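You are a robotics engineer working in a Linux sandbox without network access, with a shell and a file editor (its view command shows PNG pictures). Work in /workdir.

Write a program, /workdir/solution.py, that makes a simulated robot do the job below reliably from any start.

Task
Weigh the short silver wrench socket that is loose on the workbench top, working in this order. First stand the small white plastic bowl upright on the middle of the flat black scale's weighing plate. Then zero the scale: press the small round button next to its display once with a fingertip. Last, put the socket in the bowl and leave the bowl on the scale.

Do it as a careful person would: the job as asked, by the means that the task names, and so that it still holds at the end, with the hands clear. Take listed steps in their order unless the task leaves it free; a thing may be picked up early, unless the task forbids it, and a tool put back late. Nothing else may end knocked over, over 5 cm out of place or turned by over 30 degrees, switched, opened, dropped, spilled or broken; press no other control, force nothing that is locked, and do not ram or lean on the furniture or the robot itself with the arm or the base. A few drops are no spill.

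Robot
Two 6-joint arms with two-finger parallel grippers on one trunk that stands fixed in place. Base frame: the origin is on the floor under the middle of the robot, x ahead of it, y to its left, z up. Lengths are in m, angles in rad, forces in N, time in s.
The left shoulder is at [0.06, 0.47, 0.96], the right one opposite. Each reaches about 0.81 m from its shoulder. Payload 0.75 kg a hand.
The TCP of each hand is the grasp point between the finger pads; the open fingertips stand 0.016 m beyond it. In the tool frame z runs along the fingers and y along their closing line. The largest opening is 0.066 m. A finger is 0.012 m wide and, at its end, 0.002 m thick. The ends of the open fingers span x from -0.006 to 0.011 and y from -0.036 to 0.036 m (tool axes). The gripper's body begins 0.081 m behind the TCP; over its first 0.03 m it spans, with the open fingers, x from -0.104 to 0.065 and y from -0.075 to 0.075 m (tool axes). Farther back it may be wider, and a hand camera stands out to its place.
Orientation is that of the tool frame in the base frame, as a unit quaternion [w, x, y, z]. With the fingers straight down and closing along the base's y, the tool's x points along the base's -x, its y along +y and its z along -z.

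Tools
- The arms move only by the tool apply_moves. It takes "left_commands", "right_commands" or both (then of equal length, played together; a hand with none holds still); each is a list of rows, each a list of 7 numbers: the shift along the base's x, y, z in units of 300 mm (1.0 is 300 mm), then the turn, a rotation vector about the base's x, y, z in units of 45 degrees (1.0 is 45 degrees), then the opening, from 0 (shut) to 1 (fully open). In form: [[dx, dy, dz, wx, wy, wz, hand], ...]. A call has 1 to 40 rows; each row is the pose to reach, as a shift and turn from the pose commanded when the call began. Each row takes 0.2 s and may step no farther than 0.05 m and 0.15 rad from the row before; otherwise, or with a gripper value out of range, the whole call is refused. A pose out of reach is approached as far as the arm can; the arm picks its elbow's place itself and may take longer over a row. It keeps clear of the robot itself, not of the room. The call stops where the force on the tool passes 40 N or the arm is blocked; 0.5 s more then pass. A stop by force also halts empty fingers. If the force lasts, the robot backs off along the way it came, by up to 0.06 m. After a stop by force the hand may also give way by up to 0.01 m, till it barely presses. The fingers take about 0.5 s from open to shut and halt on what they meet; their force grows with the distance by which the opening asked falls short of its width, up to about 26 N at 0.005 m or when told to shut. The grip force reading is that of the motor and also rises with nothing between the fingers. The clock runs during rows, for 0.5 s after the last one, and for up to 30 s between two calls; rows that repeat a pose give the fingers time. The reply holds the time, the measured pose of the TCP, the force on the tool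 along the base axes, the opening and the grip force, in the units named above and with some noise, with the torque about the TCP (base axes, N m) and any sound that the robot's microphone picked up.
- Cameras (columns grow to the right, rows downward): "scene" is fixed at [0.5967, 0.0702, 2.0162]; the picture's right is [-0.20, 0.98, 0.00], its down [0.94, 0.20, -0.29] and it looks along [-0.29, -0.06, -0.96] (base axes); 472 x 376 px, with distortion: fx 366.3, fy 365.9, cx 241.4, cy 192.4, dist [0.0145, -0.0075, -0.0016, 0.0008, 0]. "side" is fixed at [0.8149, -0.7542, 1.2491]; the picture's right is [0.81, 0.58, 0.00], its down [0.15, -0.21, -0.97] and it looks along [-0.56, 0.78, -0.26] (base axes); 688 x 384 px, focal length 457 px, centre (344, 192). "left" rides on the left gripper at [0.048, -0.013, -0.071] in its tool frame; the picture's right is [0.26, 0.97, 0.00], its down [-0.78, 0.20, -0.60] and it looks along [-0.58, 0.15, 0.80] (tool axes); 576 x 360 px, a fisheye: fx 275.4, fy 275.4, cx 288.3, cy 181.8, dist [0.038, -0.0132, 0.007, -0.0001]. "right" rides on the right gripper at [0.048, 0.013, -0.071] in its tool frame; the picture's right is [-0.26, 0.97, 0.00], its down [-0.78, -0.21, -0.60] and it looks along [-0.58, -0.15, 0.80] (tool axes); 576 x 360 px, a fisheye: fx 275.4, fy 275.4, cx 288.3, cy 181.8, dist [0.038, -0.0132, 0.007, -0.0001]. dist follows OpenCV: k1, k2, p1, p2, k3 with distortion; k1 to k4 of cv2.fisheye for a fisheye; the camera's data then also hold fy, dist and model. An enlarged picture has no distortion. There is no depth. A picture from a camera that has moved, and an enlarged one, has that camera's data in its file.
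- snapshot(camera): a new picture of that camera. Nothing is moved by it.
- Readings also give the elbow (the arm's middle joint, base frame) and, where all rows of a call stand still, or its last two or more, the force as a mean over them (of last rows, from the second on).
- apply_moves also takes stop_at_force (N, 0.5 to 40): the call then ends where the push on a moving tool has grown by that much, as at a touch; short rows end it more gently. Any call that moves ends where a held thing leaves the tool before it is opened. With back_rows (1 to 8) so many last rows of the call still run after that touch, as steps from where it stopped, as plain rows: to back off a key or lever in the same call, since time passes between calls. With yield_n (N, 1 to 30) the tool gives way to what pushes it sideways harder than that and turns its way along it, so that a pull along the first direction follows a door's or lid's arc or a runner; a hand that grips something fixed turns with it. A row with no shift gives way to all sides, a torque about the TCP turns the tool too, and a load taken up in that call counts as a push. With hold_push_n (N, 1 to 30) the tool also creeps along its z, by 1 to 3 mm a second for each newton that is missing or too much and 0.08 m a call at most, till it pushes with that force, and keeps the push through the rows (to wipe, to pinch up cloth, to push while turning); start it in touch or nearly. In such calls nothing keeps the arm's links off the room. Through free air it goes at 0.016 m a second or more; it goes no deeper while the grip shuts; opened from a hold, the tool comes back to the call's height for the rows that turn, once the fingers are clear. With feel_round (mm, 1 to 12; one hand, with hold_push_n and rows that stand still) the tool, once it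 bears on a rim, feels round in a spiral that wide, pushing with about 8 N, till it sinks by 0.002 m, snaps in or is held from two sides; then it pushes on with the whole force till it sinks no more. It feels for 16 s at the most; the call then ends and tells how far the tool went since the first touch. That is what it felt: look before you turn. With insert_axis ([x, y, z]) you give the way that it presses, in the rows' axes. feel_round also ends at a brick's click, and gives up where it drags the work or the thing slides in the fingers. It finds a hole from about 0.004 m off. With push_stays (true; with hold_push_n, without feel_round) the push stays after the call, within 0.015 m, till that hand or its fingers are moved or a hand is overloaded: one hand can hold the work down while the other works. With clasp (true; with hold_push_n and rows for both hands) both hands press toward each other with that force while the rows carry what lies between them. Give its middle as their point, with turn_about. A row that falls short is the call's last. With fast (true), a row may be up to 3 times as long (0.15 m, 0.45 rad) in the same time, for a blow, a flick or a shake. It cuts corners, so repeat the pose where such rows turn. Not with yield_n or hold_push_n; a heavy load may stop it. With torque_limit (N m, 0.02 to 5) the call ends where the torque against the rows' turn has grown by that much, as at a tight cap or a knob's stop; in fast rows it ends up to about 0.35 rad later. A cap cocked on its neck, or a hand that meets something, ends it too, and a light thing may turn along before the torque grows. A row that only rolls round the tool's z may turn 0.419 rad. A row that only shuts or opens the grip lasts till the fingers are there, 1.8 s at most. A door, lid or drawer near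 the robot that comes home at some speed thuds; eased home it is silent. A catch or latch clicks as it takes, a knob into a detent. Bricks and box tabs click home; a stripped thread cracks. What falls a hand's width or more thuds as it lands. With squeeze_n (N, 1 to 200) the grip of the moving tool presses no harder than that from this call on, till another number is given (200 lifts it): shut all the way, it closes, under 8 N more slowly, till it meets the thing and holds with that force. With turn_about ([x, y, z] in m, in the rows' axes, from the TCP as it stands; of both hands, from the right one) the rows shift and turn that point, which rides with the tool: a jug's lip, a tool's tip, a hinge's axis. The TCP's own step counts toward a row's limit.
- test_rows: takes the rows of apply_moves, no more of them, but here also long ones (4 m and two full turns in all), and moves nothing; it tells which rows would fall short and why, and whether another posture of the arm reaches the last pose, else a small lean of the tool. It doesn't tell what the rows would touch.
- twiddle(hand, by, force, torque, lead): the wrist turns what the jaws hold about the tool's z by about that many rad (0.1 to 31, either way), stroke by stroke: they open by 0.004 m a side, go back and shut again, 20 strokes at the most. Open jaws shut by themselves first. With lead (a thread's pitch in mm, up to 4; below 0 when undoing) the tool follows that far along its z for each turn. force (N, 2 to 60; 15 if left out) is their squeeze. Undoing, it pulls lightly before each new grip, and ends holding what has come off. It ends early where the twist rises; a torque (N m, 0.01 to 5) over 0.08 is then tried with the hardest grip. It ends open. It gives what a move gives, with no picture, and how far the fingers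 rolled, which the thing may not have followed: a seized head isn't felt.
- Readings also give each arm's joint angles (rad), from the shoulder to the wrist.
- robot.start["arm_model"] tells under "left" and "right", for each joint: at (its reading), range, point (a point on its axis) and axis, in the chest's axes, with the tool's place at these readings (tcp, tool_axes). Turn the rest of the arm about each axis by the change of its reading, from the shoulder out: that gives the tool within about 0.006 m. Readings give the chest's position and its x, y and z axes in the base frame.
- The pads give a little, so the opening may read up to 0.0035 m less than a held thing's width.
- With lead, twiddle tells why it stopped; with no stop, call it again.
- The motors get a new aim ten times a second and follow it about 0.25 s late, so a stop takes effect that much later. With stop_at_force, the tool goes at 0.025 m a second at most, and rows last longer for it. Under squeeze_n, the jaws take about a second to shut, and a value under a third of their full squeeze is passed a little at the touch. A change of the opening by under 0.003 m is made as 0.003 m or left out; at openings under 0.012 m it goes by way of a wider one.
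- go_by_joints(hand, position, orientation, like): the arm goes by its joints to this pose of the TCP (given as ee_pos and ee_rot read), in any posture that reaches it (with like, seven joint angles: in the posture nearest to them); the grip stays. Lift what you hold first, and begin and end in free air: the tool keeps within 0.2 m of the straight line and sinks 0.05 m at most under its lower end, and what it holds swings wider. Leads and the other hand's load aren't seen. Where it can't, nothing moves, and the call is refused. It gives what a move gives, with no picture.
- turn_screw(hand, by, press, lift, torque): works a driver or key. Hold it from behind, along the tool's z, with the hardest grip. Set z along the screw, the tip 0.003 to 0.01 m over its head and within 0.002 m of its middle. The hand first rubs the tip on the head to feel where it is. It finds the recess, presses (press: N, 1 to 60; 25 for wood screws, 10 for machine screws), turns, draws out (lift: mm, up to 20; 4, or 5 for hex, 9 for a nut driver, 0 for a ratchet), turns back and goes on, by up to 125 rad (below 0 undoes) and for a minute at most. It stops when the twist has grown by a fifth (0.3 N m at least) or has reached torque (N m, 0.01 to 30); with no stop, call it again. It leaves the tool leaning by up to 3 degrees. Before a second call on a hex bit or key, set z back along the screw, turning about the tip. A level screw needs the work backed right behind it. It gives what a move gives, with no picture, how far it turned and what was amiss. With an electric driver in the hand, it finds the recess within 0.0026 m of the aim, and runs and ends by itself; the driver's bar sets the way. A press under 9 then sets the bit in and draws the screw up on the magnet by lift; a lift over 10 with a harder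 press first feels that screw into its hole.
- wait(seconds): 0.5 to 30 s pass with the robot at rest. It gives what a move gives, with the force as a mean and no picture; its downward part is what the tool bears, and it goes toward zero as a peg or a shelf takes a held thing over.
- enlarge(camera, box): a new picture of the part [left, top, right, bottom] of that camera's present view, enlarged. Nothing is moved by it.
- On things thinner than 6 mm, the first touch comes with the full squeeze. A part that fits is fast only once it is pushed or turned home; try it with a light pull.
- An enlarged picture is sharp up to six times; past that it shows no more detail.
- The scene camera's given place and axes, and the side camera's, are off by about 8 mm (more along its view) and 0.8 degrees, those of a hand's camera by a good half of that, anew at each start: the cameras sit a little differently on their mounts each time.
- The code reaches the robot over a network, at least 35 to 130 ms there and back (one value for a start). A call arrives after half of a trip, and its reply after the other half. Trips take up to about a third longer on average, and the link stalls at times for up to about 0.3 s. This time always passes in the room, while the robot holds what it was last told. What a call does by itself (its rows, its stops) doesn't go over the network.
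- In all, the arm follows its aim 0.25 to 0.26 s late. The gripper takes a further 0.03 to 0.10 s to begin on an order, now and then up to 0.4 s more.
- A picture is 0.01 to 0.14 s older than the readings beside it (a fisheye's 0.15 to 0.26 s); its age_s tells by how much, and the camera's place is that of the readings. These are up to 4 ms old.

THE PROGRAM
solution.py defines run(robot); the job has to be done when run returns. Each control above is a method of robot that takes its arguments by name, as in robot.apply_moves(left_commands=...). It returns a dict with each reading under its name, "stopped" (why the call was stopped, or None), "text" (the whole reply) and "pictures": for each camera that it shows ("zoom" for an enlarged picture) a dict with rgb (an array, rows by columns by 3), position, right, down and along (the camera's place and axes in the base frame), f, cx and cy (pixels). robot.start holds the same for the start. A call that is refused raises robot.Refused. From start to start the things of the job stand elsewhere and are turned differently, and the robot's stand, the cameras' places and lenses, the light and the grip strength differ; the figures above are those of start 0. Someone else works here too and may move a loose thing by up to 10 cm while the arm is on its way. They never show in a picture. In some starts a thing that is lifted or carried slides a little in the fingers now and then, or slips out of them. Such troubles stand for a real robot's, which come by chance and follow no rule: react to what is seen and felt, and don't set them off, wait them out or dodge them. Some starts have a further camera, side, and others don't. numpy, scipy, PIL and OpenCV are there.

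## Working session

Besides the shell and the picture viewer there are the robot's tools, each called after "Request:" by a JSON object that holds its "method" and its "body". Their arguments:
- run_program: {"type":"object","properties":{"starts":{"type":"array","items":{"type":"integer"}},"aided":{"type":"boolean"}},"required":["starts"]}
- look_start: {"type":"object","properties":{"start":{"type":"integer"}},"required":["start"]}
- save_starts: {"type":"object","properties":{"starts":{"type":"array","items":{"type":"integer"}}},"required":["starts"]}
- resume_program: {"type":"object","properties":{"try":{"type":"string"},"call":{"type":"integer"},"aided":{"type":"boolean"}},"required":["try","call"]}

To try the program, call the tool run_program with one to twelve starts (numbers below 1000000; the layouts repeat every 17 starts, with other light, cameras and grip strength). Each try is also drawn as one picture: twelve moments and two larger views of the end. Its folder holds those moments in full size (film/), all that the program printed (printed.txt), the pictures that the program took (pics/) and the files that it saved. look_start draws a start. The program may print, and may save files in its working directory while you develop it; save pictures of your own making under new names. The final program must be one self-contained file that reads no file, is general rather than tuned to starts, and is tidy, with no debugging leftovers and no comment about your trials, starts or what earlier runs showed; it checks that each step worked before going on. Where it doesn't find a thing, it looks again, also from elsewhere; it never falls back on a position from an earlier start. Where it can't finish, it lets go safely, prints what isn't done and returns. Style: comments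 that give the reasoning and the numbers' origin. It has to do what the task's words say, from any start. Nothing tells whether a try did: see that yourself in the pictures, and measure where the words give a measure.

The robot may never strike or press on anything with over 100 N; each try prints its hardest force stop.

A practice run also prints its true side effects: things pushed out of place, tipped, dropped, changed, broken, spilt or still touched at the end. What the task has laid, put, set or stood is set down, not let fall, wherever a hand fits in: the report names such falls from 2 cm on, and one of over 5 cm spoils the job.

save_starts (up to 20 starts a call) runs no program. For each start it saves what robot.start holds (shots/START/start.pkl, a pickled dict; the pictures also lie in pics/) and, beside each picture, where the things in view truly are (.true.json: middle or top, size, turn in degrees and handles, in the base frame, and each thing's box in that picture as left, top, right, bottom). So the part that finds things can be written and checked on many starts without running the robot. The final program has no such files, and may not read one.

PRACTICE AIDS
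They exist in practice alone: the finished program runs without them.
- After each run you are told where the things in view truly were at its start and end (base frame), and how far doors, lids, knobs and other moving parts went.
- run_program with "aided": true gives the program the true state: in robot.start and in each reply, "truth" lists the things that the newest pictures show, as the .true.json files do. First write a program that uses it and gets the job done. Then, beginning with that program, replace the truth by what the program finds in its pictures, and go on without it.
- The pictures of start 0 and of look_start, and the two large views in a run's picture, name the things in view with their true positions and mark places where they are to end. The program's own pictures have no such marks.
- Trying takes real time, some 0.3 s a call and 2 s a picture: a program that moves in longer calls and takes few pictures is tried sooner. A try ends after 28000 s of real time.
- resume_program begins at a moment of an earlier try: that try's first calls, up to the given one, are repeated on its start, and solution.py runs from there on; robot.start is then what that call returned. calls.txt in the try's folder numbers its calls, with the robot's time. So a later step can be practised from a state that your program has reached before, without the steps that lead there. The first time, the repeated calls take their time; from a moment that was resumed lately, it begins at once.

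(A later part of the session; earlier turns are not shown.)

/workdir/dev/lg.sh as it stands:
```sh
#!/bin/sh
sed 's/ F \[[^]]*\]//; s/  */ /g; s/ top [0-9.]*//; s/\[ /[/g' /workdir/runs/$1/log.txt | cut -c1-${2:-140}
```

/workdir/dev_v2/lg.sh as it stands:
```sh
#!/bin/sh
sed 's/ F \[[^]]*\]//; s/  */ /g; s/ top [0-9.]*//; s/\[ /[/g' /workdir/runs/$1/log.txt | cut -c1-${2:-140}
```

Request:
{"method": "run_program", "body": {"starts": [51,52,53,54,55,56,57,58,59,60,61,62], "aided": true}}

```text
start 51: the program ran to its end; ended at 107 s after 82 calls; force stops 0; side effects: none; picture: runs/019_start51/film.png
truly, at the start (base frame, m): plastic bowl middle [0.417, 0.069, 0.938], turned -72.0 degrees; parts scale pan top [0.488, -0.11, 0.918], turned -90.0 degrees; parts scale tare button middle [0.384, -0.165, 0.919], slid to -0.0 (shut 0.0, open 0.002); socket middle [0.533, -0.36, 0.92], turned 90.0 degrees; parts scale middle [0.47, -0.11, 0.909], turned -90.0 degrees; woodworking vise jaw middle [0.275, -0.37, 0.835], slid to 0.0 (shut -0.12, open 0.044); green mat middle [0.515, -0.41, 0.904], turned -90.0 degrees; ball-peen hammer middle [0.568, 0.425, 0.913], turned -6.0 degrees
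truly, at the end (base frame, m): plastic bowl middle [0.49, -0.107, 0.956], turned -96.0 degrees; parts scale pan top [0.488, -0.11, 0.918], turned -90.0 degrees; parts scale tare button middle [0.384, -0.165, 0.919], slid to -0.0 (shut 0.0, open 0.002); socket middle [0.497, -0.099, 0.936], turned 119.0 degrees; woodworking vise jaw middle [0.275, -0.37, 0.835], slid to 0.0 (shut -0.12, open 0.044); pliers jaw middle [0.473, -0.623, 0.908], turned to 0.0 degrees (shut 0.0, open 28.0); green mat middle [0.515, -0.41, 0.904], turned -90.0 degrees; combination pliers middle [0.475, -0.643, 0.908], turned -8.0 degrees; woodworking vise handle middle [0.222, -0.374, 0.741], turned to 0.0 degrees (shut 0.0, open 360.0)
truly, parts that move: parts scale tare button slides from 0 (shut) to 2 (open) mm: -0 at the start, -0 to 2 on the way, -0 at the end; woodworking vise jaw slides from -120 (shut) to 44 (open) mm: 0 at the start, 0 to 0 on the way, 0 at the end; pliers jaw turns from 0 (shut) to 28 (open) degrees: 0 at the start, 0 to 0 on the way, 0 at the end; woodworking vise handle turns from 0 (shut) to 360 (open) degrees: 0 at the start, 0 to 0 on the way, 0 at the end
Done: the socket is in the bowl, on the scale that was zeroed with that bowl.

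start 52: the program ran to its end; ended at 119 s after 84 calls; force stops 0; side effects: none; picture: runs/019_start52/film.png
truly, at the start (base frame, m): plastic bowl middle [0.431, 0.132, 0.938], turned 100.0 degrees; parts scale pan top [0.488, -0.06, 0.918], turned -90.0 degrees; parts scale tare button middle [0.384, -0.115, 0.919], slid to -0.0 (shut 0.0, open 0.002); socket middle [0.532, -0.309, 0.92], turned 131.0 degrees; parts scale middle [0.47, -0.06, 0.909], turned -90.0 degrees; woodworking vise jaw middle [0.275, -0.32, 0.835], slid to 0.0 (shut -0.12, open 0.044); green mat middle [0.515, -0.36, 0.904], turned -90.0 degrees; woodworking vise handle middle [0.222, -0.324, 0.741], turned to 0.0 degrees (shut 0.0, open 360.0)
truly, at the end (base frame, m): plastic bowl middle [0.489, -0.061, 0.956], turned 87.0 degrees; parts scale pan top [0.488, -0.06, 0.918], turned -90.0 degrees; parts scale tare button middle [0.384, -0.115, 0.919], slid to -0.0 (shut 0.0, open 0.002); socket middle [0.499, -0.051, 0.936], turned 159.0 degrees; pliers jaw middle [0.473, -0.573, 0.908], turned to 0.0 degrees (shut 0.0, open 28.0); combination pliers middle [0.475, -0.593, 0.908], turned -8.0 degrees; woodworking vise jaw middle [0.275, -0.32, 0.835], slid to 0.0 (shut -0.12, open 0.044); green mat middle [0.515, -0.36, 0.904], turned -90.0 degrees; woodworking vise handle middle [0.222, -0.324, 0.741], turned to 0.0 degrees (shut 0.0, open 360.0)
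truly, parts that move: parts scale tare button slides from 0 (shut) to 2 (open) mm: -0 at the start, -0 to 2 on the way, -0 at the end; woodworking vise jaw slides from -120 (shut) to 44 (open) mm: 0 at the start, 0 to 0 on the way, 0 at the end; woodworking vise handle turns from 0 (shut) to 360 (open) degrees: 0 at the start, 0 to 0 on the way, 0 at the end; pliers jaw turns from 0 (shut) to 28 (open) degrees: 0 at the start, 0 to 0 on the way, 0 at the end; right top bench drawer slides from 0 (shut) to 451 (open) mm: 0 at the start, 0 to 0 on the way, 0 at the end
Done: the socket is in the bowl, on the scale that was zeroed with that bowl.

start 53: the program ran to its end; ended at 116 s after 84 calls; force stops 0; side effects: none; picture: runs/019_start53/film.png
truly, at the start (base frame, m): plastic bowl middle [0.464, 0.12, 0.938], turned -99.0 degrees; parts scale pan top [0.488, -0.06, 0.918], turned -90.0 degrees; parts scale tare button middle [0.384, -0.115, 0.919], slid to -0.0 (shut 0.0, open 0.002); socket middle [0.551, -0.286, 0.92], turned 62.0 degrees; parts scale middle [0.47, -0.06, 0.909], turned -90.0 degrees; woodworking vise jaw middle [0.275, -0.32, 0.835], slid to 0.0 (shut -0.12, open 0.044); green mat middle [0.515, -0.36, 0.904], turned -90.0 degrees; ball-peen hammer middle [0.568, 0.475, 0.913], turned -6.0 degrees
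truly, at the end (base frame, m): plastic bowl middle [0.489, -0.062, 0.956], turned -105.0 degrees; parts scale pan top [0.488, -0.06, 0.918], turned -90.0 degrees; parts scale tare button middle [0.384, -0.115, 0.919], slid to -0.0 (shut 0.0, open 0.002); socket middle [0.501, -0.052, 0.936], turned 85.0 degrees; pliers jaw middle [0.473, -0.573, 0.908], turned to 0.0 degrees (shut 0.0, open 28.0); combination pliers middle [0.475, -0.593, 0.908], turned -8.0 degrees; woodworking vise jaw middle [0.275, -0.32, 0.835], slid to 0.0 (shut -0.12, open 0.044); green mat middle [0.515, -0.36, 0.904], turned -90.0 degrees; woodworking vise handle middle [0.222, -0.324, 0.741], turned to 0.0 degrees (shut 0.0, open 360.0)
truly, parts that move: parts scale tare button slides from 0 (shut) to 2 (open) mm: -0 at the start, -0 to 2 on the way, -0 at the end; woodworking vise jaw slides from -120 (shut) to 44 (open) mm: 0 at the start, 0 to 0 on the way, 0 at the end; pliers jaw turns from 0 (shut) to 28 (open) degrees: 0 at the start, 0 to 0 on the way, 0 at the end; woodworking vise handle turns from 0 (shut) to 360 (open) degrees: 0 at the start, 0 to 0 on the way, 0 at the end; right top bench drawer slides from 0 (shut) to 451 (open) mm: 0 at the start, 0 to 0 on the way, 0 at the end
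Done: the socket is in the bowl, on the scale that was zeroed with that bowl.

start 54: the program ran to its end; ended at 185 s after 129 calls; force stops 0; side effects: none; picture: runs/019_start54/film.png
truly, at the start (base frame, m): plastic bowl middle [0.512, 0.129, 0.938], turned -105.0 degrees; parts scale pan top [0.588, -0.06, 0.918], turned -90.0 degrees; parts scale tare button middle [0.484, -0.115, 0.919], slid to -0.0 (shut 0.0, open 0.002); socket middle [0.661, -0.343, 0.92], turned -164.0 degrees; parts scale middle [0.57, -0.06, 0.909], turned -90.0 degrees; woodworking vise jaw middle [0.375, -0.32, 0.835], slid to 0.0 (shut -0.12, open 0.044)
truly, at the end (base frame, m): plastic bowl middle [0.59, -0.058, 0.956], turned -113.0 degrees; parts scale pan top [0.588, -0.06, 0.918], turned -90.0 degrees; parts scale tare button middle [0.484, -0.115, 0.919], slid to -0.0 (shut 0.0, open 0.002); socket middle [0.611, -0.043, 0.936], turned -142.0 degrees; woodworking vise jaw middle [0.375, -0.32, 0.835], slid to 0.0 (shut -0.12, open 0.044); pliers jaw middle [0.573, -0.573, 0.908], turned to 0.0 degrees (shut 0.0, open 28.0); combination pliers middle [0.575, -0.593, 0.908], turned -8.0 degrees; woodworking vise handle middle [0.322, -0.324, 0.741], turned to 0.0 degrees (shut 0.0, open 360.0)
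truly, parts that move: parts scale tare button slides from 0 (shut) to 2 (open) mm: -0 at the start, -0 to 2 on the way, -0 at the end; woodworking vise jaw slides from -120 (shut) to 44 (open) mm: 0 at the start, 0 to 0 on the way, 0 at the end; pliers jaw turns from 0 (shut) to 28 (open) degrees: 0 at the start, 0 to 0 on the way, 0 at the end; woodworking vise handle turns from 0 (shut) to 360 (open) degrees: 0 at the start, 0 to 0 on the way, 0 at the end; right top bench drawer slides from 0 (shut) to 451 (open) mm: 0 at the start, 0 to 0 on the way, 0 at the end
Trouble: the bowl has been moved.
Trouble: the socket has been moved.
Done: the socket is in the bowl, on the scale that was zeroed with that bowl.

start 55: the program ran to its end; ended at 161 s after 121 calls; force stops 0; side effects: none; picture: runs/019_start55/film.png
truly, at the start (base frame, m): plastic bowl middle [0.461, 0.274, 0.938], turned -172.0 degrees; parts scale pan top [0.488, 0.09, 0.918], turned -90.0 degrees; parts scale tare button middle [0.384, 0.035, 0.919], slid to -0.0 (shut 0.0, open 0.002); socket middle [0.568, -0.161, 0.92], turned 19.0 degrees; combination pliers middle [0.475, -0.443, 0.908], turned -8.0 degrees; pliers jaw middle [0.473, -0.423, 0.908], turned to 0.0 degrees (shut 0.0, open 28.0); parts scale middle [0.47, 0.09, 0.909], turned -90.0 degrees; green mat middle [0.515, -0.21, 0.904], turned -90.0 degrees; sandpaper sheet middle [0.612, -0.627, 0.903], its own corners [[0.482, -0.541, 0.903], [0.622, -0.783, 0.903], [0.743, -0.713, 0.903], [0.603, -0.471, 0.903]], 100% lying open; wooden lath middle [0.63, -0.61, 0.913], turned -78.0 degrees; woodworking vise jaw middle [0.275, -0.17, 0.835], slid to 0.0 (shut -0.12, open 0.044)
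truly, at the end (base frame, m): plastic bowl middle [0.488, 0.086, 0.956], turned 176.0 degrees; parts scale pan top [0.488, 0.09, 0.918], turned -90.0 degrees; parts scale tare button middle [0.384, 0.035, 0.919], slid to -0.0 (shut 0.0, open 0.002); socket middle [0.496, 0.081, 0.936], turned 50.0 degrees; pliers jaw middle [0.473, -0.423, 0.908], turned to 0.0 degrees (shut 0.0, open 28.0); combination pliers middle [0.475, -0.443, 0.908], turned -8.0 degrees; woodworking vise jaw middle [0.275, -0.17, 0.835], slid to 0.0 (shut -0.12, open 0.044); green mat middle [0.515, -0.21, 0.904], turned -90.0 degrees
truly, parts that move: parts scale tare button slides from 0 (shut) to 2 (open) mm: -0 at the start, -0 to 2 on the way, -0 at the end; pliers jaw turns from 0 (shut) to 28 (open) degrees: 0 at the start, 0 to 0 on the way, 0 at the end; woodworking vise jaw slides from -120 (shut) to 44 (open) mm: 0 at the start, 0 to 0 on the way, 0 at the end; right top bench drawer slides from 0 (shut) to 451 (open) mm: 0 at the start, 0 to 0 on the way, 0 at the end; woodworking vise handle turns from 0 (shut) to 360 (open) degrees: 0 at the start, 0 to 0 on the way, 0 at the end
Trouble: the socket has been moved.
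Done: the socket is in the bowl, on the scale that was zeroed with that bowl.

start 56: the program ran to its end; ended at 121 s after 85 calls; force stops 0; side effects: none; picture: runs/019_start56/film.png
truly, at the start (base frame, m): plastic bowl middle [0.477, 0.134, 0.938], turned 83.0 degrees; parts scale pan top [0.538, -0.06, 0.918], turned -90.0 degrees; parts scale tare button middle [0.434, -0.115, 0.919], slid to -0.0 (shut 0.0, open 0.002); socket middle [0.613, -0.349, 0.92], turned -170.0 degrees; parts scale middle [0.52, -0.06, 0.909], turned -90.0 degrees; woodworking vise jaw middle [0.325, -0.32, 0.835], slid to 0.0 (shut -0.12, open 0.044); green mat middle [0.565, -0.36, 0.904], turned -90.0 degrees; woodworking vise handle middle [0.272, -0.324, 0.741], turned to 0.0 degrees (shut 0.0, open 360.0)
truly, at the end (base frame, m): plastic bowl middle [0.538, -0.063, 0.956], turned 73.0 degrees; parts scale pan top [0.538, -0.06, 0.918], turned -90.0 degrees; parts scale tare button middle [0.434, -0.115, 0.919], slid to -0.0 (shut 0.0, open 0.002); socket middle [0.549, -0.054, 0.936], turned -141.0 degrees; woodworking vise jaw middle [0.325, -0.32, 0.835], slid to 0.0 (shut -0.12, open 0.044); pliers jaw middle [0.523, -0.573, 0.908], turned to 0.0 degrees (shut 0.0, open 28.0); combination pliers middle [0.525, -0.593, 0.908], turned -8.0 degrees; green mat middle [0.565, -0.36, 0.904], turned -90.0 degrees; woodworking vise handle middle [0.272, -0.324, 0.741], turned to 0.0 degrees (shut 0.0, open 360.0)
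truly, parts that move: parts scale tare button slides from 0 (shut) to 2 (open) mm: -0 at the start, -0 to 2 on the way, -0 at the end; woodworking vise jaw slides from -120 (shut) to 44 (open) mm: 0 at the start, 0 to 0 on the way, 0 at the end; woodworking vise handle turns from 0 (shut) to 360 (open) degrees: 0 at the start, 0 to 0 on the way, 0 at the end; pliers jaw turns from 0 (shut) to 28 (open) degrees: 0 at the start, 0 to 0 on the way, 0 at the end; right top bench drawer slides from 0 (shut) to 451 (open) mm: 0 at the start, 0 to 0 on the way, 0 at the end
Done: the socket is in the bowl, on the scale that was zeroed with that bowl.

start 57: the program ran to its end; ended at 140 s after 107 calls; force stops 0; side effects: none; picture: runs/019_start57/film.png
truly, at the start (base frame, m): plastic bowl middle [0.434, 0.258, 0.938], turned 94.0 degrees; parts scale pan top [0.488, 0.09, 0.918], turned -90.0 degrees; parts scale tare button middle [0.384, 0.035, 0.919], slid to -0.0 (shut 0.0, open 0.002); socket middle [0.474, -0.132, 0.92], turned 71.0 degrees; combination pliers middle [0.475, -0.443, 0.908], turned -8.0 degrees; pliers jaw middle [0.473, -0.423, 0.908], turned to 0.0 degrees (shut 0.0, open 28.0); parts scale middle [0.47, 0.09, 0.909], turned -90.0 degrees; green mat middle [0.515, -0.21, 0.904], turned -90.0 degrees; sandpaper sheet middle [0.612, -0.627, 0.903], its own corners [[0.482, -0.541, 0.903], [0.622, -0.783, 0.903], [0.743, -0.713, 0.903], [0.603, -0.471, 0.903]], 100% lying open; wooden lath middle [0.63, -0.61, 0.913], turned -78.0 degrees; woodworking vise jaw middle [0.275, -0.17, 0.835], slid to 0.0 (shut -0.12, open 0.044)
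truly, at the end (base frame, m): plastic bowl middle [0.487, 0.093, 0.956], turned 90.0 degrees; parts scale pan top [0.488, 0.09, 0.918], turned -90.0 degrees; parts scale tare button middle [0.384, 0.035, 0.919], slid to -0.0 (shut 0.0, open 0.002); socket middle [0.483, 0.093, 0.936], turned 58.0 degrees; pliers jaw middle [0.473, -0.423, 0.908], turned to 0.0 degrees (shut 0.0, open 28.0); combination pliers middle [0.475, -0.443, 0.908], turned -8.0 degrees; woodworking vise jaw middle [0.275, -0.17, 0.835], slid to 0.0 (shut -0.12, open 0.044); green mat middle [0.515, -0.21, 0.904], turned -90.0 degrees
truly, parts that move: parts scale tare button slides from 0 (shut) to 2 (open) mm: -0 at the start, -0 to 2 on the way, -0 at the end; pliers jaw turns from 0 (shut) to 28 (open) degrees: 0 at the start, 0 to 0 on the way, 0 at the end; woodworking vise jaw slides from -120 (shut) to 44 (open) mm: 0 at the start, 0 to 0 on the way, 0 at the end; right top bench drawer slides from 0 (shut) to 451 (open) mm: 0 at the start, 0 to 0 on the way, 0 at the end; woodworking vise handle turns from 0 (shut) to 360 (open) degrees: 0 at the start, 0 to 0 on the way, 0 at the end
Trouble: the left arm was stopped in row 9 (left hand): the held thing left the tool.
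Done: the socket is in the bowl, on the scale that was zeroed with that bowl.

start 58: the program ran to its end; ended at 182 s after 129 calls; force stops 5, the hardest at 40 N; side effects: none; picture: runs/019_start58/film.png
truly, at the start (base frame, m): plastic bowl middle [0.54, 0.066, 0.938], turned 167.0 degrees; parts scale pan top [0.538, -0.11, 0.918], turned -90.0 degrees; parts scale tare button middle [0.434, -0.165, 0.919], slid to -0.0 (shut 0.0, open 0.002); socket middle [0.602, -0.416, 0.92], turned -126.0 degrees; parts scale middle [0.52, -0.11, 0.909], turned -90.0 degrees; woodworking vise jaw middle [0.325, -0.37, 0.835], slid to 0.0 (shut -0.12, open 0.044); green mat middle [0.565, -0.41, 0.904], turned -90.0 degrees
truly, at the end (base frame, m): plastic bowl middle [0.536, -0.108, 0.956], turned 140.0 degrees; parts scale pan top [0.538, -0.11, 0.918], turned -90.0 degrees; parts scale tare button middle [0.434, -0.165, 0.919], slid to -0.0 (shut 0.0, open 0.002); socket middle [0.549, -0.099, 0.936], turned -95.0 degrees; woodworking vise jaw middle [0.325, -0.37, 0.835], slid to 0.0 (shut -0.12, open 0.044); pliers jaw middle [0.523, -0.623, 0.908], turned to 0.0 degrees (shut 0.0, open 28.0); green mat middle [0.565, -0.41, 0.904], turned -90.0 degrees; combination pliers middle [0.525, -0.643, 0.908], turned -8.0 degrees; woodworking vise handle middle [0.272, -0.374, 0.741], turned to 0.0 degrees (shut 0.0, open 360.0)
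truly, parts that move: parts scale tare button slides from 0 (shut) to 2 (open) mm: -0 at the start, -0 to 2 on the way, -0 at the end; woodworking vise jaw slides from -120 (shut) to 44 (open) mm: 0 at the start, 0 to 0 on the way, 0 at the end; pliers jaw turns from 0 (shut) to 28 (open) degrees: 0 at the start, 0 to 0 on the way, 0 at the end; woodworking vise handle turns from 0 (shut) to 360 (open) degrees: 0 at the start, 0 to 0 on the way, 0 at the end; right top bench drawer slides from 0 (shut) to 451 (open) mm: 0 at the start, 0 to 0 on the way, 0 at the end
Trouble: the right arm was stopped in row 5 (right hand): the force on the tool passed its limit at 40 N (the readings are from after the stop).
Trouble: the right arm was stopped in row 5 (right hand): the force on the tool passed its limit at 40 N (the readings are from after the stop).
Done: the socket is in the bowl, on the scale that was zeroed with that bowl.

start 59: the program ran to its end; ended at 116 s after 84 calls; force stops 0; side effects: none; picture: runs/019_start59/film.png
truly, at the start (base frame, m): plastic bowl middle [0.453, 0.124, 0.938], turned 26.0 degrees; parts scale pan top [0.538, -0.06, 0.918], turned -90.0 degrees; parts scale tare button middle [0.434, -0.115, 0.919], slid to -0.0 (shut 0.0, open 0.002); socket middle [0.588, -0.306, 0.92], turned 120.0 degrees; parts scale middle [0.52, -0.06, 0.909], turned -90.0 degrees; woodworking vise jaw middle [0.325, -0.32, 0.835], slid to 0.0 (shut -0.12, open 0.044)
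truly, at the end (base frame, m): plastic bowl middle [0.54, -0.061, 0.956], turned 9.0 degrees; parts scale pan top [0.538, -0.06, 0.918], turned -90.0 degrees; parts scale tare button middle [0.434, -0.115, 0.919], slid to -0.0 (shut 0.0, open 0.002); socket middle [0.554, -0.047, 0.936], turned 139.0 degrees; woodworking vise jaw middle [0.325, -0.32, 0.835], slid to 0.0 (shut -0.12, open 0.044); pliers jaw middle [0.523, -0.573, 0.908], turned to 0.0 degrees (shut 0.0, open 28.0); combination pliers middle [0.525, -0.593, 0.908], turned -8.0 degrees; green mat middle [0.565, -0.36, 0.904], turned -90.0 degrees; woodworking vise handle middle [0.272, -0.324, 0.741], turned to 0.0 degrees (shut 0.0, open 360.0)
truly, parts that move: parts scale tare button slides from 0 (shut) to 2 (open) mm: -0 at the start, -0 to 2 on the way, -0 at the end; woodworking vise jaw slides from -120 (shut) to 44 (open) mm: 0 at the start, 0 to 0 on the way, 0 at the end; pliers jaw turns from 0 (shut) to 28 (open) degrees: 0 at the start, 0 to 0 on the way, 0 at the end; woodworking vise handle turns from 0 (shut) to 360 (open) degrees: 0 at the start, 0 to 0 on the way, 0 at the end; right top bench drawer slides from 0 (shut) to 451 (open) mm: 0 at the start, 0 to 0 on the way, 0 at the end
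Done: the socket is in the bowl, on the scale that was zeroed with that bowl.

start 60: the program ran to its end; ended at 201 s after 137 calls; force stops 0; side effects: none; picture: runs/019_start60/film.png
truly, at the start (base frame, m): plastic bowl middle [0.442, 0.288, 0.938], turned 174.0 degrees; parts scale pan top [0.488, 0.09, 0.918], turned -90.0 degrees; parts scale tare button middle [0.384, 0.035, 0.919], slid to -0.0 (shut 0.0, open 0.002); socket middle [0.552, -0.254, 0.92], turned -53.0 degrees; parts scale middle [0.47, 0.09, 0.909], turned -90.0 degrees; woodworking vise jaw middle [0.275, -0.17, 0.835], slid to 0.0 (shut -0.12, open 0.044); green mat middle [0.515, -0.21, 0.904], turned -90.0 degrees; woodworking vise handle middle [0.222, -0.174, 0.741], turned to 0.0 degrees (shut 0.0, open 360.0)
truly, at the end (base frame, m): plastic bowl middle [0.491, 0.089, 0.956], turned 149.0 degrees; parts scale pan top [0.488, 0.09, 0.918], turned -90.0 degrees; parts scale tare button middle [0.384, 0.035, 0.919], slid to -0.0 (shut 0.0, open 0.002); socket middle [0.5, 0.085, 0.936], turned -18.0 degrees; combination pliers middle [0.475, -0.443, 0.908], turned -8.0 degrees; pliers jaw middle [0.473, -0.423, 0.908], turned to 0.0 degrees (shut 0.0, open 28.0); woodworking vise jaw middle [0.275, -0.17, 0.835], slid to 0.0 (shut -0.12, open 0.044); green mat middle [0.515, -0.21, 0.904], turned -90.0 degrees
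truly, parts that move: parts scale tare button slides from 0 (shut) to 2 (open) mm: -0 at the start, -0 to 2 on the way, -0 at the end; woodworking vise jaw slides from -120 (shut) to 44 (open) mm: 0 at the start, 0 to 0 on the way, 0 at the end; woodworking vise handle turns from 0 (shut) to 360 (open) degrees: 0 at the start, 0 to 0 on the way, 0 at the end; pliers jaw turns from 0 (shut) to 28 (open) degrees: 0 at the start, 0 to 0 on the way, 0 at the end; right top bench drawer slides from 0 (shut) to 451 (open) mm: 0 at the start, 0 to 0 on the way, 0 at the end
Trouble: the bowl has been moved.
Done: the socket is in the bowl, on the scale that was zeroed with that bowl.

start 61: the program ran to its end; ended at 156 s after 171 calls; force stops 0; side effects: socket was let fall 4 cm into its place; picture: runs/019_start61/film.png
truly, at the start (base frame, m): plastic bowl middle [0.427, 0.261, 0.938], turned -90.0 degrees; parts scale pan top [0.488, 0.09, 0.918], turned -90.0 degrees; parts scale tare button middle [0.384, 0.035, 0.919], slid to -0.0 (shut 0.0, open 0.002); socket middle [0.558, -0.171, 0.92], turned -149.0 degrees; combination pliers middle [0.475, -0.443, 0.908], turned -8.0 degrees; pliers jaw middle [0.473, -0.423, 0.908], turned to 0.0 degrees (shut 0.0, open 28.0); parts scale middle [0.47, 0.09, 0.909], turned -90.0 degrees; green mat middle [0.515, -0.21, 0.904], turned -90.0 degrees; sandpaper sheet middle [0.612, -0.627, 0.903], its own corners [[0.482, -0.541, 0.903], [0.622, -0.783, 0.903], [0.743, -0.713, 0.903], [0.603, -0.471, 0.903]], 100% lying open; wooden lath middle [0.63, -0.61, 0.913], turned -78.0 degrees; woodworking vise jaw middle [0.275, -0.17, 0.835], slid to 0.0 (shut -0.12, open 0.044)
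truly, at the end (base frame, m): plastic bowl middle [0.486, 0.088, 0.956], turned -106.0 degrees; parts scale pan top [0.488, 0.09, 0.918], turned -90.0 degrees; parts scale tare button middle [0.384, 0.035, 0.919], slid to -0.0 (shut 0.0, open 0.002); socket middle [0.402, -0.08, 0.916], turned 0.0 degrees; pliers jaw middle [0.473, -0.423, 0.908], turned to 0.0 degrees (shut 0.0, open 28.0); combination pliers middle [0.475, -0.443, 0.908], turned -8.0 degrees; woodworking vise jaw middle [0.275, -0.17, 0.835], slid to 0.0 (shut -0.12, open 0.044); green mat middle [0.515, -0.21, 0.904], turned -90.0 degrees
truly, parts that move: parts scale tare button slides from 0 (shut) to 2 (open) mm: -0 at the start, -0 to 2 on the way, -0 at the end; pliers jaw turns from 0 (shut) to 28 (open) degrees: 0 at the start, 0 to 0 on the way, 0 at the end; woodworking vise jaw slides from -120 (shut) to 44 (open) mm: 0 at the start, 0 to 0 on the way, 0 at the end; woodworking vise handle turns from 0 (shut) to 360 (open) degrees: 0 at the start, 0 to 0 on the way, 0 at the end
Trouble: the left arm was stopped in row 5 (left hand): the held thing left the tool.
Trouble: no hand can reach the socket.
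Trouble: the socket is not where it was.
Trouble: no hand can reach the socket.
Trouble: no hand can reach the socket.
Trouble: no hand can reach the socket.
Trouble: no hand can reach the socket.
Trouble: no hand can reach the socket.
Not done: putting the socket in the bowl.

start 62: the program ran to its end; ended at 127 s after 92 calls; force stops 0; side effects: none; picture: runs/019_start62/film.png
truly, at the start (base frame, m): plastic bowl middle [0.558, 0.128, 0.938], turned -112.0 degrees; parts scale pan top [0.538, -0.06, 0.918], turned -90.0 degrees; parts scale tare button middle [0.434, -0.115, 0.919], slid to -0.0 (shut 0.0, open 0.002); socket middle [0.505, -0.253, 0.92], turned -63.0 degrees; parts scale middle [0.52, -0.06, 0.909], turned -90.0 degrees; woodworking vise jaw middle [0.325, -0.32, 0.835], slid to 0.0 (shut -0.12, open 0.044)
truly, at the end (base frame, m): plastic bowl middle [0.536, -0.061, 0.956], turned -135.0 degrees; parts scale pan top [0.538, -0.06, 0.918], turned -90.0 degrees; parts scale tare button middle [0.434, -0.115, 0.919], slid to -0.0 (shut 0.0, open 0.002); socket middle [0.551, -0.048, 0.936], turned -47.0 degrees; woodworking vise jaw middle [0.325, -0.32, 0.835], slid to 0.0 (shut -0.12, open 0.044); pliers jaw middle [0.523, -0.573, 0.908], turned to 0.0 degrees (shut 0.0, open 28.0); combination pliers middle [0.525, -0.593, 0.908], turned -8.0 degrees; green mat middle [0.565, -0.36, 0.904], turned -90.0 degrees; woodworking vise handle middle [0.272, -0.324, 0.741], turned to 0.0 degrees (shut 0.0, open 360.0)
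truly, parts that move: parts scale tare button slides from 0 (shut) to 2 (open) mm: -0 at the start, -0 to 2 on the way, -0 at the end; woodworking vise jaw slides from -120 (shut) to 44 (open) mm: 0 at the start, 0 to 0 on the way, 0 at the end; pliers jaw turns from 0 (shut) to 28 (open) degrees: 0 at the start, 0 to 0 on the way, 0 at the end; woodworking vise handle turns from 0 (shut) to 360 (open) degrees: 0 at the start, 0 to 0 on the way, 0 at the end; right top bench drawer slides from 0 (shut) to 451 (open) mm: 0 at the start, 0 to 0 on the way, 0 at the end
Trouble: the bowl is not where it was.
Done: the socket is in the bowl, on the scale that was zeroed with that bowl.
```

```bash
cd /workdir/dev; ls; wc -l p*.py; ./lg.sh 019_start61 200 | tail -120
```

```text
an2.py
an3.py
an4.py
an5.py
an_f.py
an_lag.py
an_lag2.py
an_lag3.py
an_lag4.py
an_lag5.py
an_lag6.py
an_lag7.py
an_lag8.py
base0.py
build.sh
cam0.py
dbg.py
e1.py
e2.py
e3.py
e4.py
e5.py
e6.py
e7.py
errs.py
f_bowl.py
f_oldlift.py
f_sock.py
fault.py
lg.sh
lib.py
p1_geom.py
p2_arm.py
p3_vision.py
p4_things.py
p5_room.py
p6_job.py
sm.sh
sock.py
sub.py
t2.py
t3.py
t4.py
t_chg.py
t_drop.py
t_drop2.py
t_fing.py
t_fing2.py
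t_hand.py
t_prop.py
t_reach.py
t_reach2.py
t_relay.py
t_scene.py
t_sock.py
t_zoom.py
view.py
  117 p1_geom.py
  197 p2_arm.py
  248 p3_vision.py
  200 p4_things.py
  260 p5_room.py
  429 p6_job.py
 1451 total
133.7 PRINT Trouble: no hand can reach the socket.
133.7 locate#108 bowl scene OK seen 1.00 match 1.00 -guess [1.7 -0.3 9.2] tilt 0.1 -true [-9.7 2.8 11.9] 0
133.7 find bowl [474.6 91.1 996.7]
133.7 locate#109 scale scene OK seen 1.00 match 0.99 -guess [0.1 -0. 0.3] tilt 1.4 -true [-12.5 3.4 3.1] 0
133.7 find scale [457.4 93.4 920.7]
133.7 off centre True [-0.8 -2.3]
133.7 count 0 4050
133.7 filled False
133.7 locate#111 socket scene NONE seen 1.00 match 0.48 -guess [0.9 -8.9 1.6] tilt 0.1 -true [319.8 -47.4 2.3] 104
133.7 locate#113 socket scene NONE seen 1.00 match 0.05 -guess [9. 16.5 1. ] tilt 0.0 -true [153. -71.5 1.7] 104
133.7 locate#113 socket-ly scene NONE seen 1.00 match 0.29 -guess [-18.1 12.1 -1.9] tilt 0.0 -true [125.9 -75.9 0.1] 104
133.7 locate#114 socket scene NONE seen 1.00 match 0.33 -guess [5.1 -5.4 3.9] tilt 0.0 -true [9.1 6.6 4.7] 104
133.7 locate#114 socket-ly scene NONE seen 1.00 match 0.61 -guess [-21.3 -10.8 -16.8] tilt 0.3 -true [-17.3 1.2 -14.8] 104
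133.7 locate#115 socket scene NONE seen 0.31 match 0.62 -guess [15.6 -1.4 19.6] tilt 0.0 -true [331.6 54.6 20.4] 104
133.7 locate#115 socket-ly scene NONE seen 0.42 match 0.81 -guess [20.9 -10.4 -1.1] tilt 0.0 -true [336.9 45.6 0.9] 104
133.7 locate#116 socket scene NONE seen 1.00 match 0.48 -guess [11. 9.8 -1.1] tilt 0.1 -true [-81. -510.2 -0.3] 104
133.7 locate#116 socket-ly scene OK seen 1.00 match 0.74 -guess [8. 5. 5.6] tilt 0.3 -true [-84. -515. 7.5] 104
133.7 find socket [315.3 -600.4 928.3]
133.7 plan reach the socket [0.037, 'right', 0.019] 0.1s
133.7 relay 0.0370 [427.4 -76.6 928.3]
133.7 plan reach the socket [1.0437] 0.0s
139.7 move#118 r to [304.7 -600.9 1004.4] lean 15 bend 1.94 err [-0.5 -0.7 -3.9] w 0.0660
140.7 locate#120 socket hand NONE seen 0.67 match 0.29 -guess [-40.6 -8.7 6.9] tilt 0.1 -true [-127.3 -529.1 5.2] 104
140.7 locate#120 socket-ly hand OK seen 1.00 match 0.71 -guess [-17.6 9.6 -17. ] tilt 1.6 -true [-104.3 -510.8 -17.4] 104
140.7 locate#121 socket-ly scene OK seen 1.00 match 0.71 -guess [3.7 8.1 12.3] tilt 0.5 -true [-83. -512.2 11.8] 104
140.7 moved? socket False
140.7 adjust r [7.2 -7.1 13.2] [0. 0. 0.]
140.7 plan reach the socket [1.0323] 0.0s
143.5 move#122 r to [309.9 -600.6 960.1] lean 15 bend 2.14 err [2.5 -0.5 -0.9] w 0.0660
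144.5 locate#124 socket-ly hand NONE seen 1.00 match 0.53 -guess [-7.7 -12.1 3.9] tilt 0.1 -true [-94.4 -532.4 3.4] 104
144.5 PRINT Trouble: the socket is not where it was.
147.3 move#125 r to [309.9 -600.6 1030.1] lean 15 bend 1.95 err [2.2 1.2 -0.8] w 0.0660
150.0 move#126 r to [267.1 -477. 1173.2] lean 0 bend 1.48 err [2.2 0.5 -1. ] w 0.0660
150.0 locate#127 bowl scene OK seen 1.00 match 1.00 -guess [1.7 -0.3 9.2] tilt 0.1 -true [-9.7 2.8 11.9] 0
150.0 find bowl [474.6 91.1 996.7]
150.0 locate#128 scale scene OK seen 1.00 match 0.97 -guess [0.1 -0. 0.5] tilt 1.4 -true [-12.5 3.4 3.3] 0
150.0 find scale [457.4 93.4 920.7]
150.0 off centre True [-0.8 -2.3]
150.0 count 0 4051
150.0 filled False
150.0 locate#130 socket scene NONE seen 1.00 match 0.43 -guess [-1.6 8.9 0.1] tilt 0.2 -true [-88.3 -511.4 -1.6] 104
150.0 locate#132 socket scene NONE seen 1.00 match 0.10 -guess [-20. 0.7 -1.4] tilt 0.0 -true [124. -87.3 -0.6] 104
150.0 locate#132 socket-ly scene NONE seen 1.00 match 0.32 -guess [2.7 -8.2 -1.3] tilt 0.0 -true [146.7 -96.2 0.7] 104
150.0 locate#133 socket scene NONE seen 1.00 match 0.33 -guess [-19.5 -7.4 -4.6] tilt 0.1 -true [-15.5 4.6 -3.8] 104
150.0 locate#133 socket-ly scene NONE seen 1.00 match 0.63 -guess [-16.3 -5.5 4.7] tilt 0.1 -true [-12.3 6.5 6.7] 104
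150.0 locate#134 socket scene NONE seen 0.26 match 0.73 -guess [19.6 8.8 19.9] tilt 0.0 -true [311.6 112.8 20.7] 104
150.0 locate#134 socket-ly scene OK seen 1.00 match 0.82 -guess [-7.8 -14.2 2.3] tilt 0.1 -true [284.2 89.8 4.2] 104
150.0 locate#135 socket scene OK seen 1.00 match 0.52 -guess [11.8 -10.3 26.5] tilt 0.1 -true [315.8 -42.3 27.2] 104
150.0 find socket [686.4 9.5 928.3]
150.0 PRINT Trouble: no hand can reach the socket.
150.0 locate#136 bowl scene OK seen 1.00 match 1.00 -guess [1.7 -0.3 9.2] tilt 0.1 -true [-9.7 2.8 11.9] 0
150.0 find bowl [474.6 91.1 996.7]
150.0 locate#137 scale scene OK seen 1.00 match 0.98 -guess [0. -0. 0.3] tilt 1.5 -true [-12.5 3.4 3.1] 0
150.0 find scale [457.4 93.4 920.7]
150.0 off centre True [-0.7 -2.3]
150.0 count 0 4049
150.0 filled False
150.0 locate#139 socket scene NONE seen 0.40 match 0.53 -guess [24.2 21.2 19.6] tilt 0.0 -true [308.5 110.7 17.9] 104
150.0 locate#141 socket scene NONE seen 1.00 match 0.17 -guess [7.3 7.8 -4.1] tilt 0.0 -true [151.3 -80.2 -3.4] 104
150.0 locate#141 socket-ly scene NONE seen 1.00 match 0.29 -guess [-5.1 -12.6 -3.1] tilt 0.0 -true [138.9 -100.6 -1.1] 104
150.0 locate#142 socket scene NONE seen 1.00 match 0.36 -guess [-19.8 -7.4 -5.6] tilt 0.1 -true [-15.8 4.6 -4.9] 104
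150.0 locate#142 socket-ly scene NONE seen 1.00 match 0.63 -guess [-11.9 12.4 -13.5] tilt 0.1 -true [-7.9 24.4 -11.5] 104
150.0 locate#143 socket scene NONE seen 1.00 match 0.45 -guess [-19.2 -11.6 27.3] tilt 0.1 -true [288.8 -43.6 28. ] 104
150.0 locate#143 socket-ly scene OK seen 1.00 match 0.84 -guess [6.8 -14.7 1.1] tilt 0.1 -true [314.8 -46.7 3. ] 104
150.0 locate#144 socket scene OK seen 1.00 match 0.50 -guess [19.5 -15.7 -4.5] tilt 0.0 -true [307.5 28.3 -3.8] 104
150.0 find socket [717.1 -127.4 928.3]
150.0 PRINT Trouble: no hand can reach the socket.
150.0 locate#145 bowl scene OK seen 1.00 match 1.00 -guess [1.7 -0.3 9.2] tilt 0.1 -true [-9.7 2.8 11.9] 0
150.0 find bowl [474.6 91.1 996.7]
150.0 locate#146 scale scene OK seen 1.00 match 0.98 -guess [0. -0. -0.] tilt 1.4 -true [-12.6 3.4 2.7] 0
150.0 find scale [457.4 93.4 920.7]
150.0 off centre True [-0.8 -2.3]
150.0 count 0 4049
150.0 filled False
150.0 locate#148 socket scene NONE seen 1.00 match 0.43 -guess [2.8 1.8 13.4] tilt 0.1 -true [317.9 -45.6 11.7] 104
150.0 locate#150 socket scene NONE seen 1.00 match 0.07 -guess [5.4 17. 1.6] tilt 0.0 -true [153.4 -71. 2.3] 104
150.0 locate#150 socket-ly scene NONE seen 1.00 match 0.26 -guess [-15. -19.2 -2.8] tilt 0.1 -true [133. -107.2 -0.8] 104
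150.0 locate#151 socket scene NONE seen 1.00 match 0.36 -guess [-20.2 -7.6 -6.9] tilt 0.1 -true [-16.2 4.4 -6.2] 104
150.0 locate#151 socket-ly scene NONE seen 1.00 match 0.61 -guess [-21.8 -10.9 -18.4] tilt 0.4 -true [-17.8 1.1 -16.5] 104
150.0 locate#152 socket scene NONE seen 1.00 match 0.43 -guess [6.3 -21.6 -23.3] tilt 0.0 -true [266.3 -9.6 -22.6] 104
150.0 locate#152 socket-ly scene OK seen 1.00 match 0.87 -guess [-20.9 -12.4 27.3] tilt 0.0 -true [239.1 -0.4 29.2] 104
150.0 locate#153 socket scene NONE seen 1.00 match 0.43 -guess [-10.7 -15.5 19.9] tilt 0.1 -true [249.3 -47.5 20.6] 104
150.0 locate#153 socket-ly scene OK seen 1.00 match 0.82 -guess [-13.3 -18.6 1.5] tilt 0.1 -true [246.7 -50.6 3.4] 104
150.0 find socket [641. -84.9 928.3]
150.0 PRINT Trouble: no hand can reach the socket.
150.0 locate#154 bowl scene OK seen 1.00 match 1.00 -guess [1.7 -0.3 9.2] tilt 0.1 -true [-9.7 2.8 11.9] 0
150.0 find bowl [474.6 91.1 996.7]
150.0 locate#155 scale scene OK seen 1.00 match 0.98 -guess [0.1 -0. 0.3] tilt 1.4 -true [-12.5 3.4 3. ] 0
150.0 find scale [457.4 93.4 920.7]
150.0 off centre True [-0.8 -2.3]
150.0 count 0 4051
150.0 filled False
150.0 locate#157 socket scene NONE seen 1.00 match 0.33 -guess [-28.8 13.3 17.1] tilt 0.0 -true [210.2 8.4 15.4] 104
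150.0 locate#159 socket scene NONE seen 1.00 match 0.14 -guess [9.9 16.6 2.4] tilt 0.0 -true [153.9 -71.4 3.1] 104
150.0 locate#159 socket-ly scene NONE seen 1.00 match 0.34 -guess [-5.6 -12.9 -1.2] tilt 0.0 -true [138.4 -100.9 0.8] 104
150.0 locate#160 socket scene NONE seen 1.00 match 0.36 -guess [-19.8 -7.4 -5.5] tilt 0.1 -true [-15.8 4.6 -4.8] 104
150.0 locate#160 socket-ly scene NONE seen 1.00 match 0.58 -guess [-22.5 -11.4 -20.9] tilt 0.4 -true [-18.5 0.6 -19. ] 104
150.0 locate#161 socket scene OK seen 1.00 match 0.50 -guess [-15. -13.1 20.5] tilt 0.0 -true [289. -45.1 21.3] 104
150.0 locate#162 socket scene OK seen 1.00 match 0.50 -guess [-10.3 -17.8 -23.9] tilt 0.0 -true [233.7 -57.8 -23.2] 104
150.0 find socket [692. -129.1 930.7]
150.0 PRINT Trouble: no hand can reach the socket.
150.0 locate#163 bowl scene OK seen 1.00 match 1.00 -guess [1.7 -0.3 9.2] tilt 0.1 -true [-9.7 2.8 11.9] 0
150.0 find bowl [474.6 91.1 996.7]
150.0 locate#164 scale scene OK seen 1.00 match 0.98 -guess [-0. 0. 0.1] tilt 1.4 -true [-12.6 3.4 2.9] 0
150.0 find scale [457.4 93.4 920.7]
150.0 off centre True [-0.8 -2.3]
150.0 count 0 4052
150.0 filled False
150.0 locate#166 socket scene NONE seen 1.00 match 0.40 -guess [28.7 4.1 4.4] tilt 0.0 -true [318.6 -45. 5.2] 104
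150.0 locate#168 socket scene NONE seen 1.00 match 0.12 -guess [2. 3. -1.3] tilt 0.0 -true [150. -85. -0.5] 104
150.0 locate#168 socket-ly scene NONE seen 1.00 match 0.45 -guess [18.5 11.5 0.4] tilt 0.0 -true [166.5 -76.5 2.4] 104
150.0 locate#169 socket scene NONE seen 1.00 match 0.33 -guess [-20.4 -7.7 -7.8] tilt 0.1 -true [-16.4 4.3 -7. ] 104
150.0 locate#169 socket-ly scene NONE seen 1.00 match 0.63 -guess [-15.1 -5. 8.7] tilt 0.2 -true [-11.1 7. 10.7] 104
150.0 locate#170 socket scene OK seen 0.71 match 0.50 -guess [18.2 14.3 23.7] tilt 0.0 -true [306.2 86.3 24.4] 104
150.0 locate#171 socket scene NONE seen 1.00 match 0.36 -guess [-0.9 8. 26.1] tilt 0.0 -true [259.1 20. 26.8] 104
150.0 locate#171 socket-ly scene OK seen 1.00 match 0.87 -guess [-22. 1.9 16. ] tilt 0.1 -true [238. 13.9 18. ] 104
150.0 find socket [639.9 -68.6 928.3]
150.0 PRINT Trouble: no hand can reach the socket.
150.0 PRINT Not done: putting the socket in the bowl.
150.0 END 171 calls 108 pictures
```

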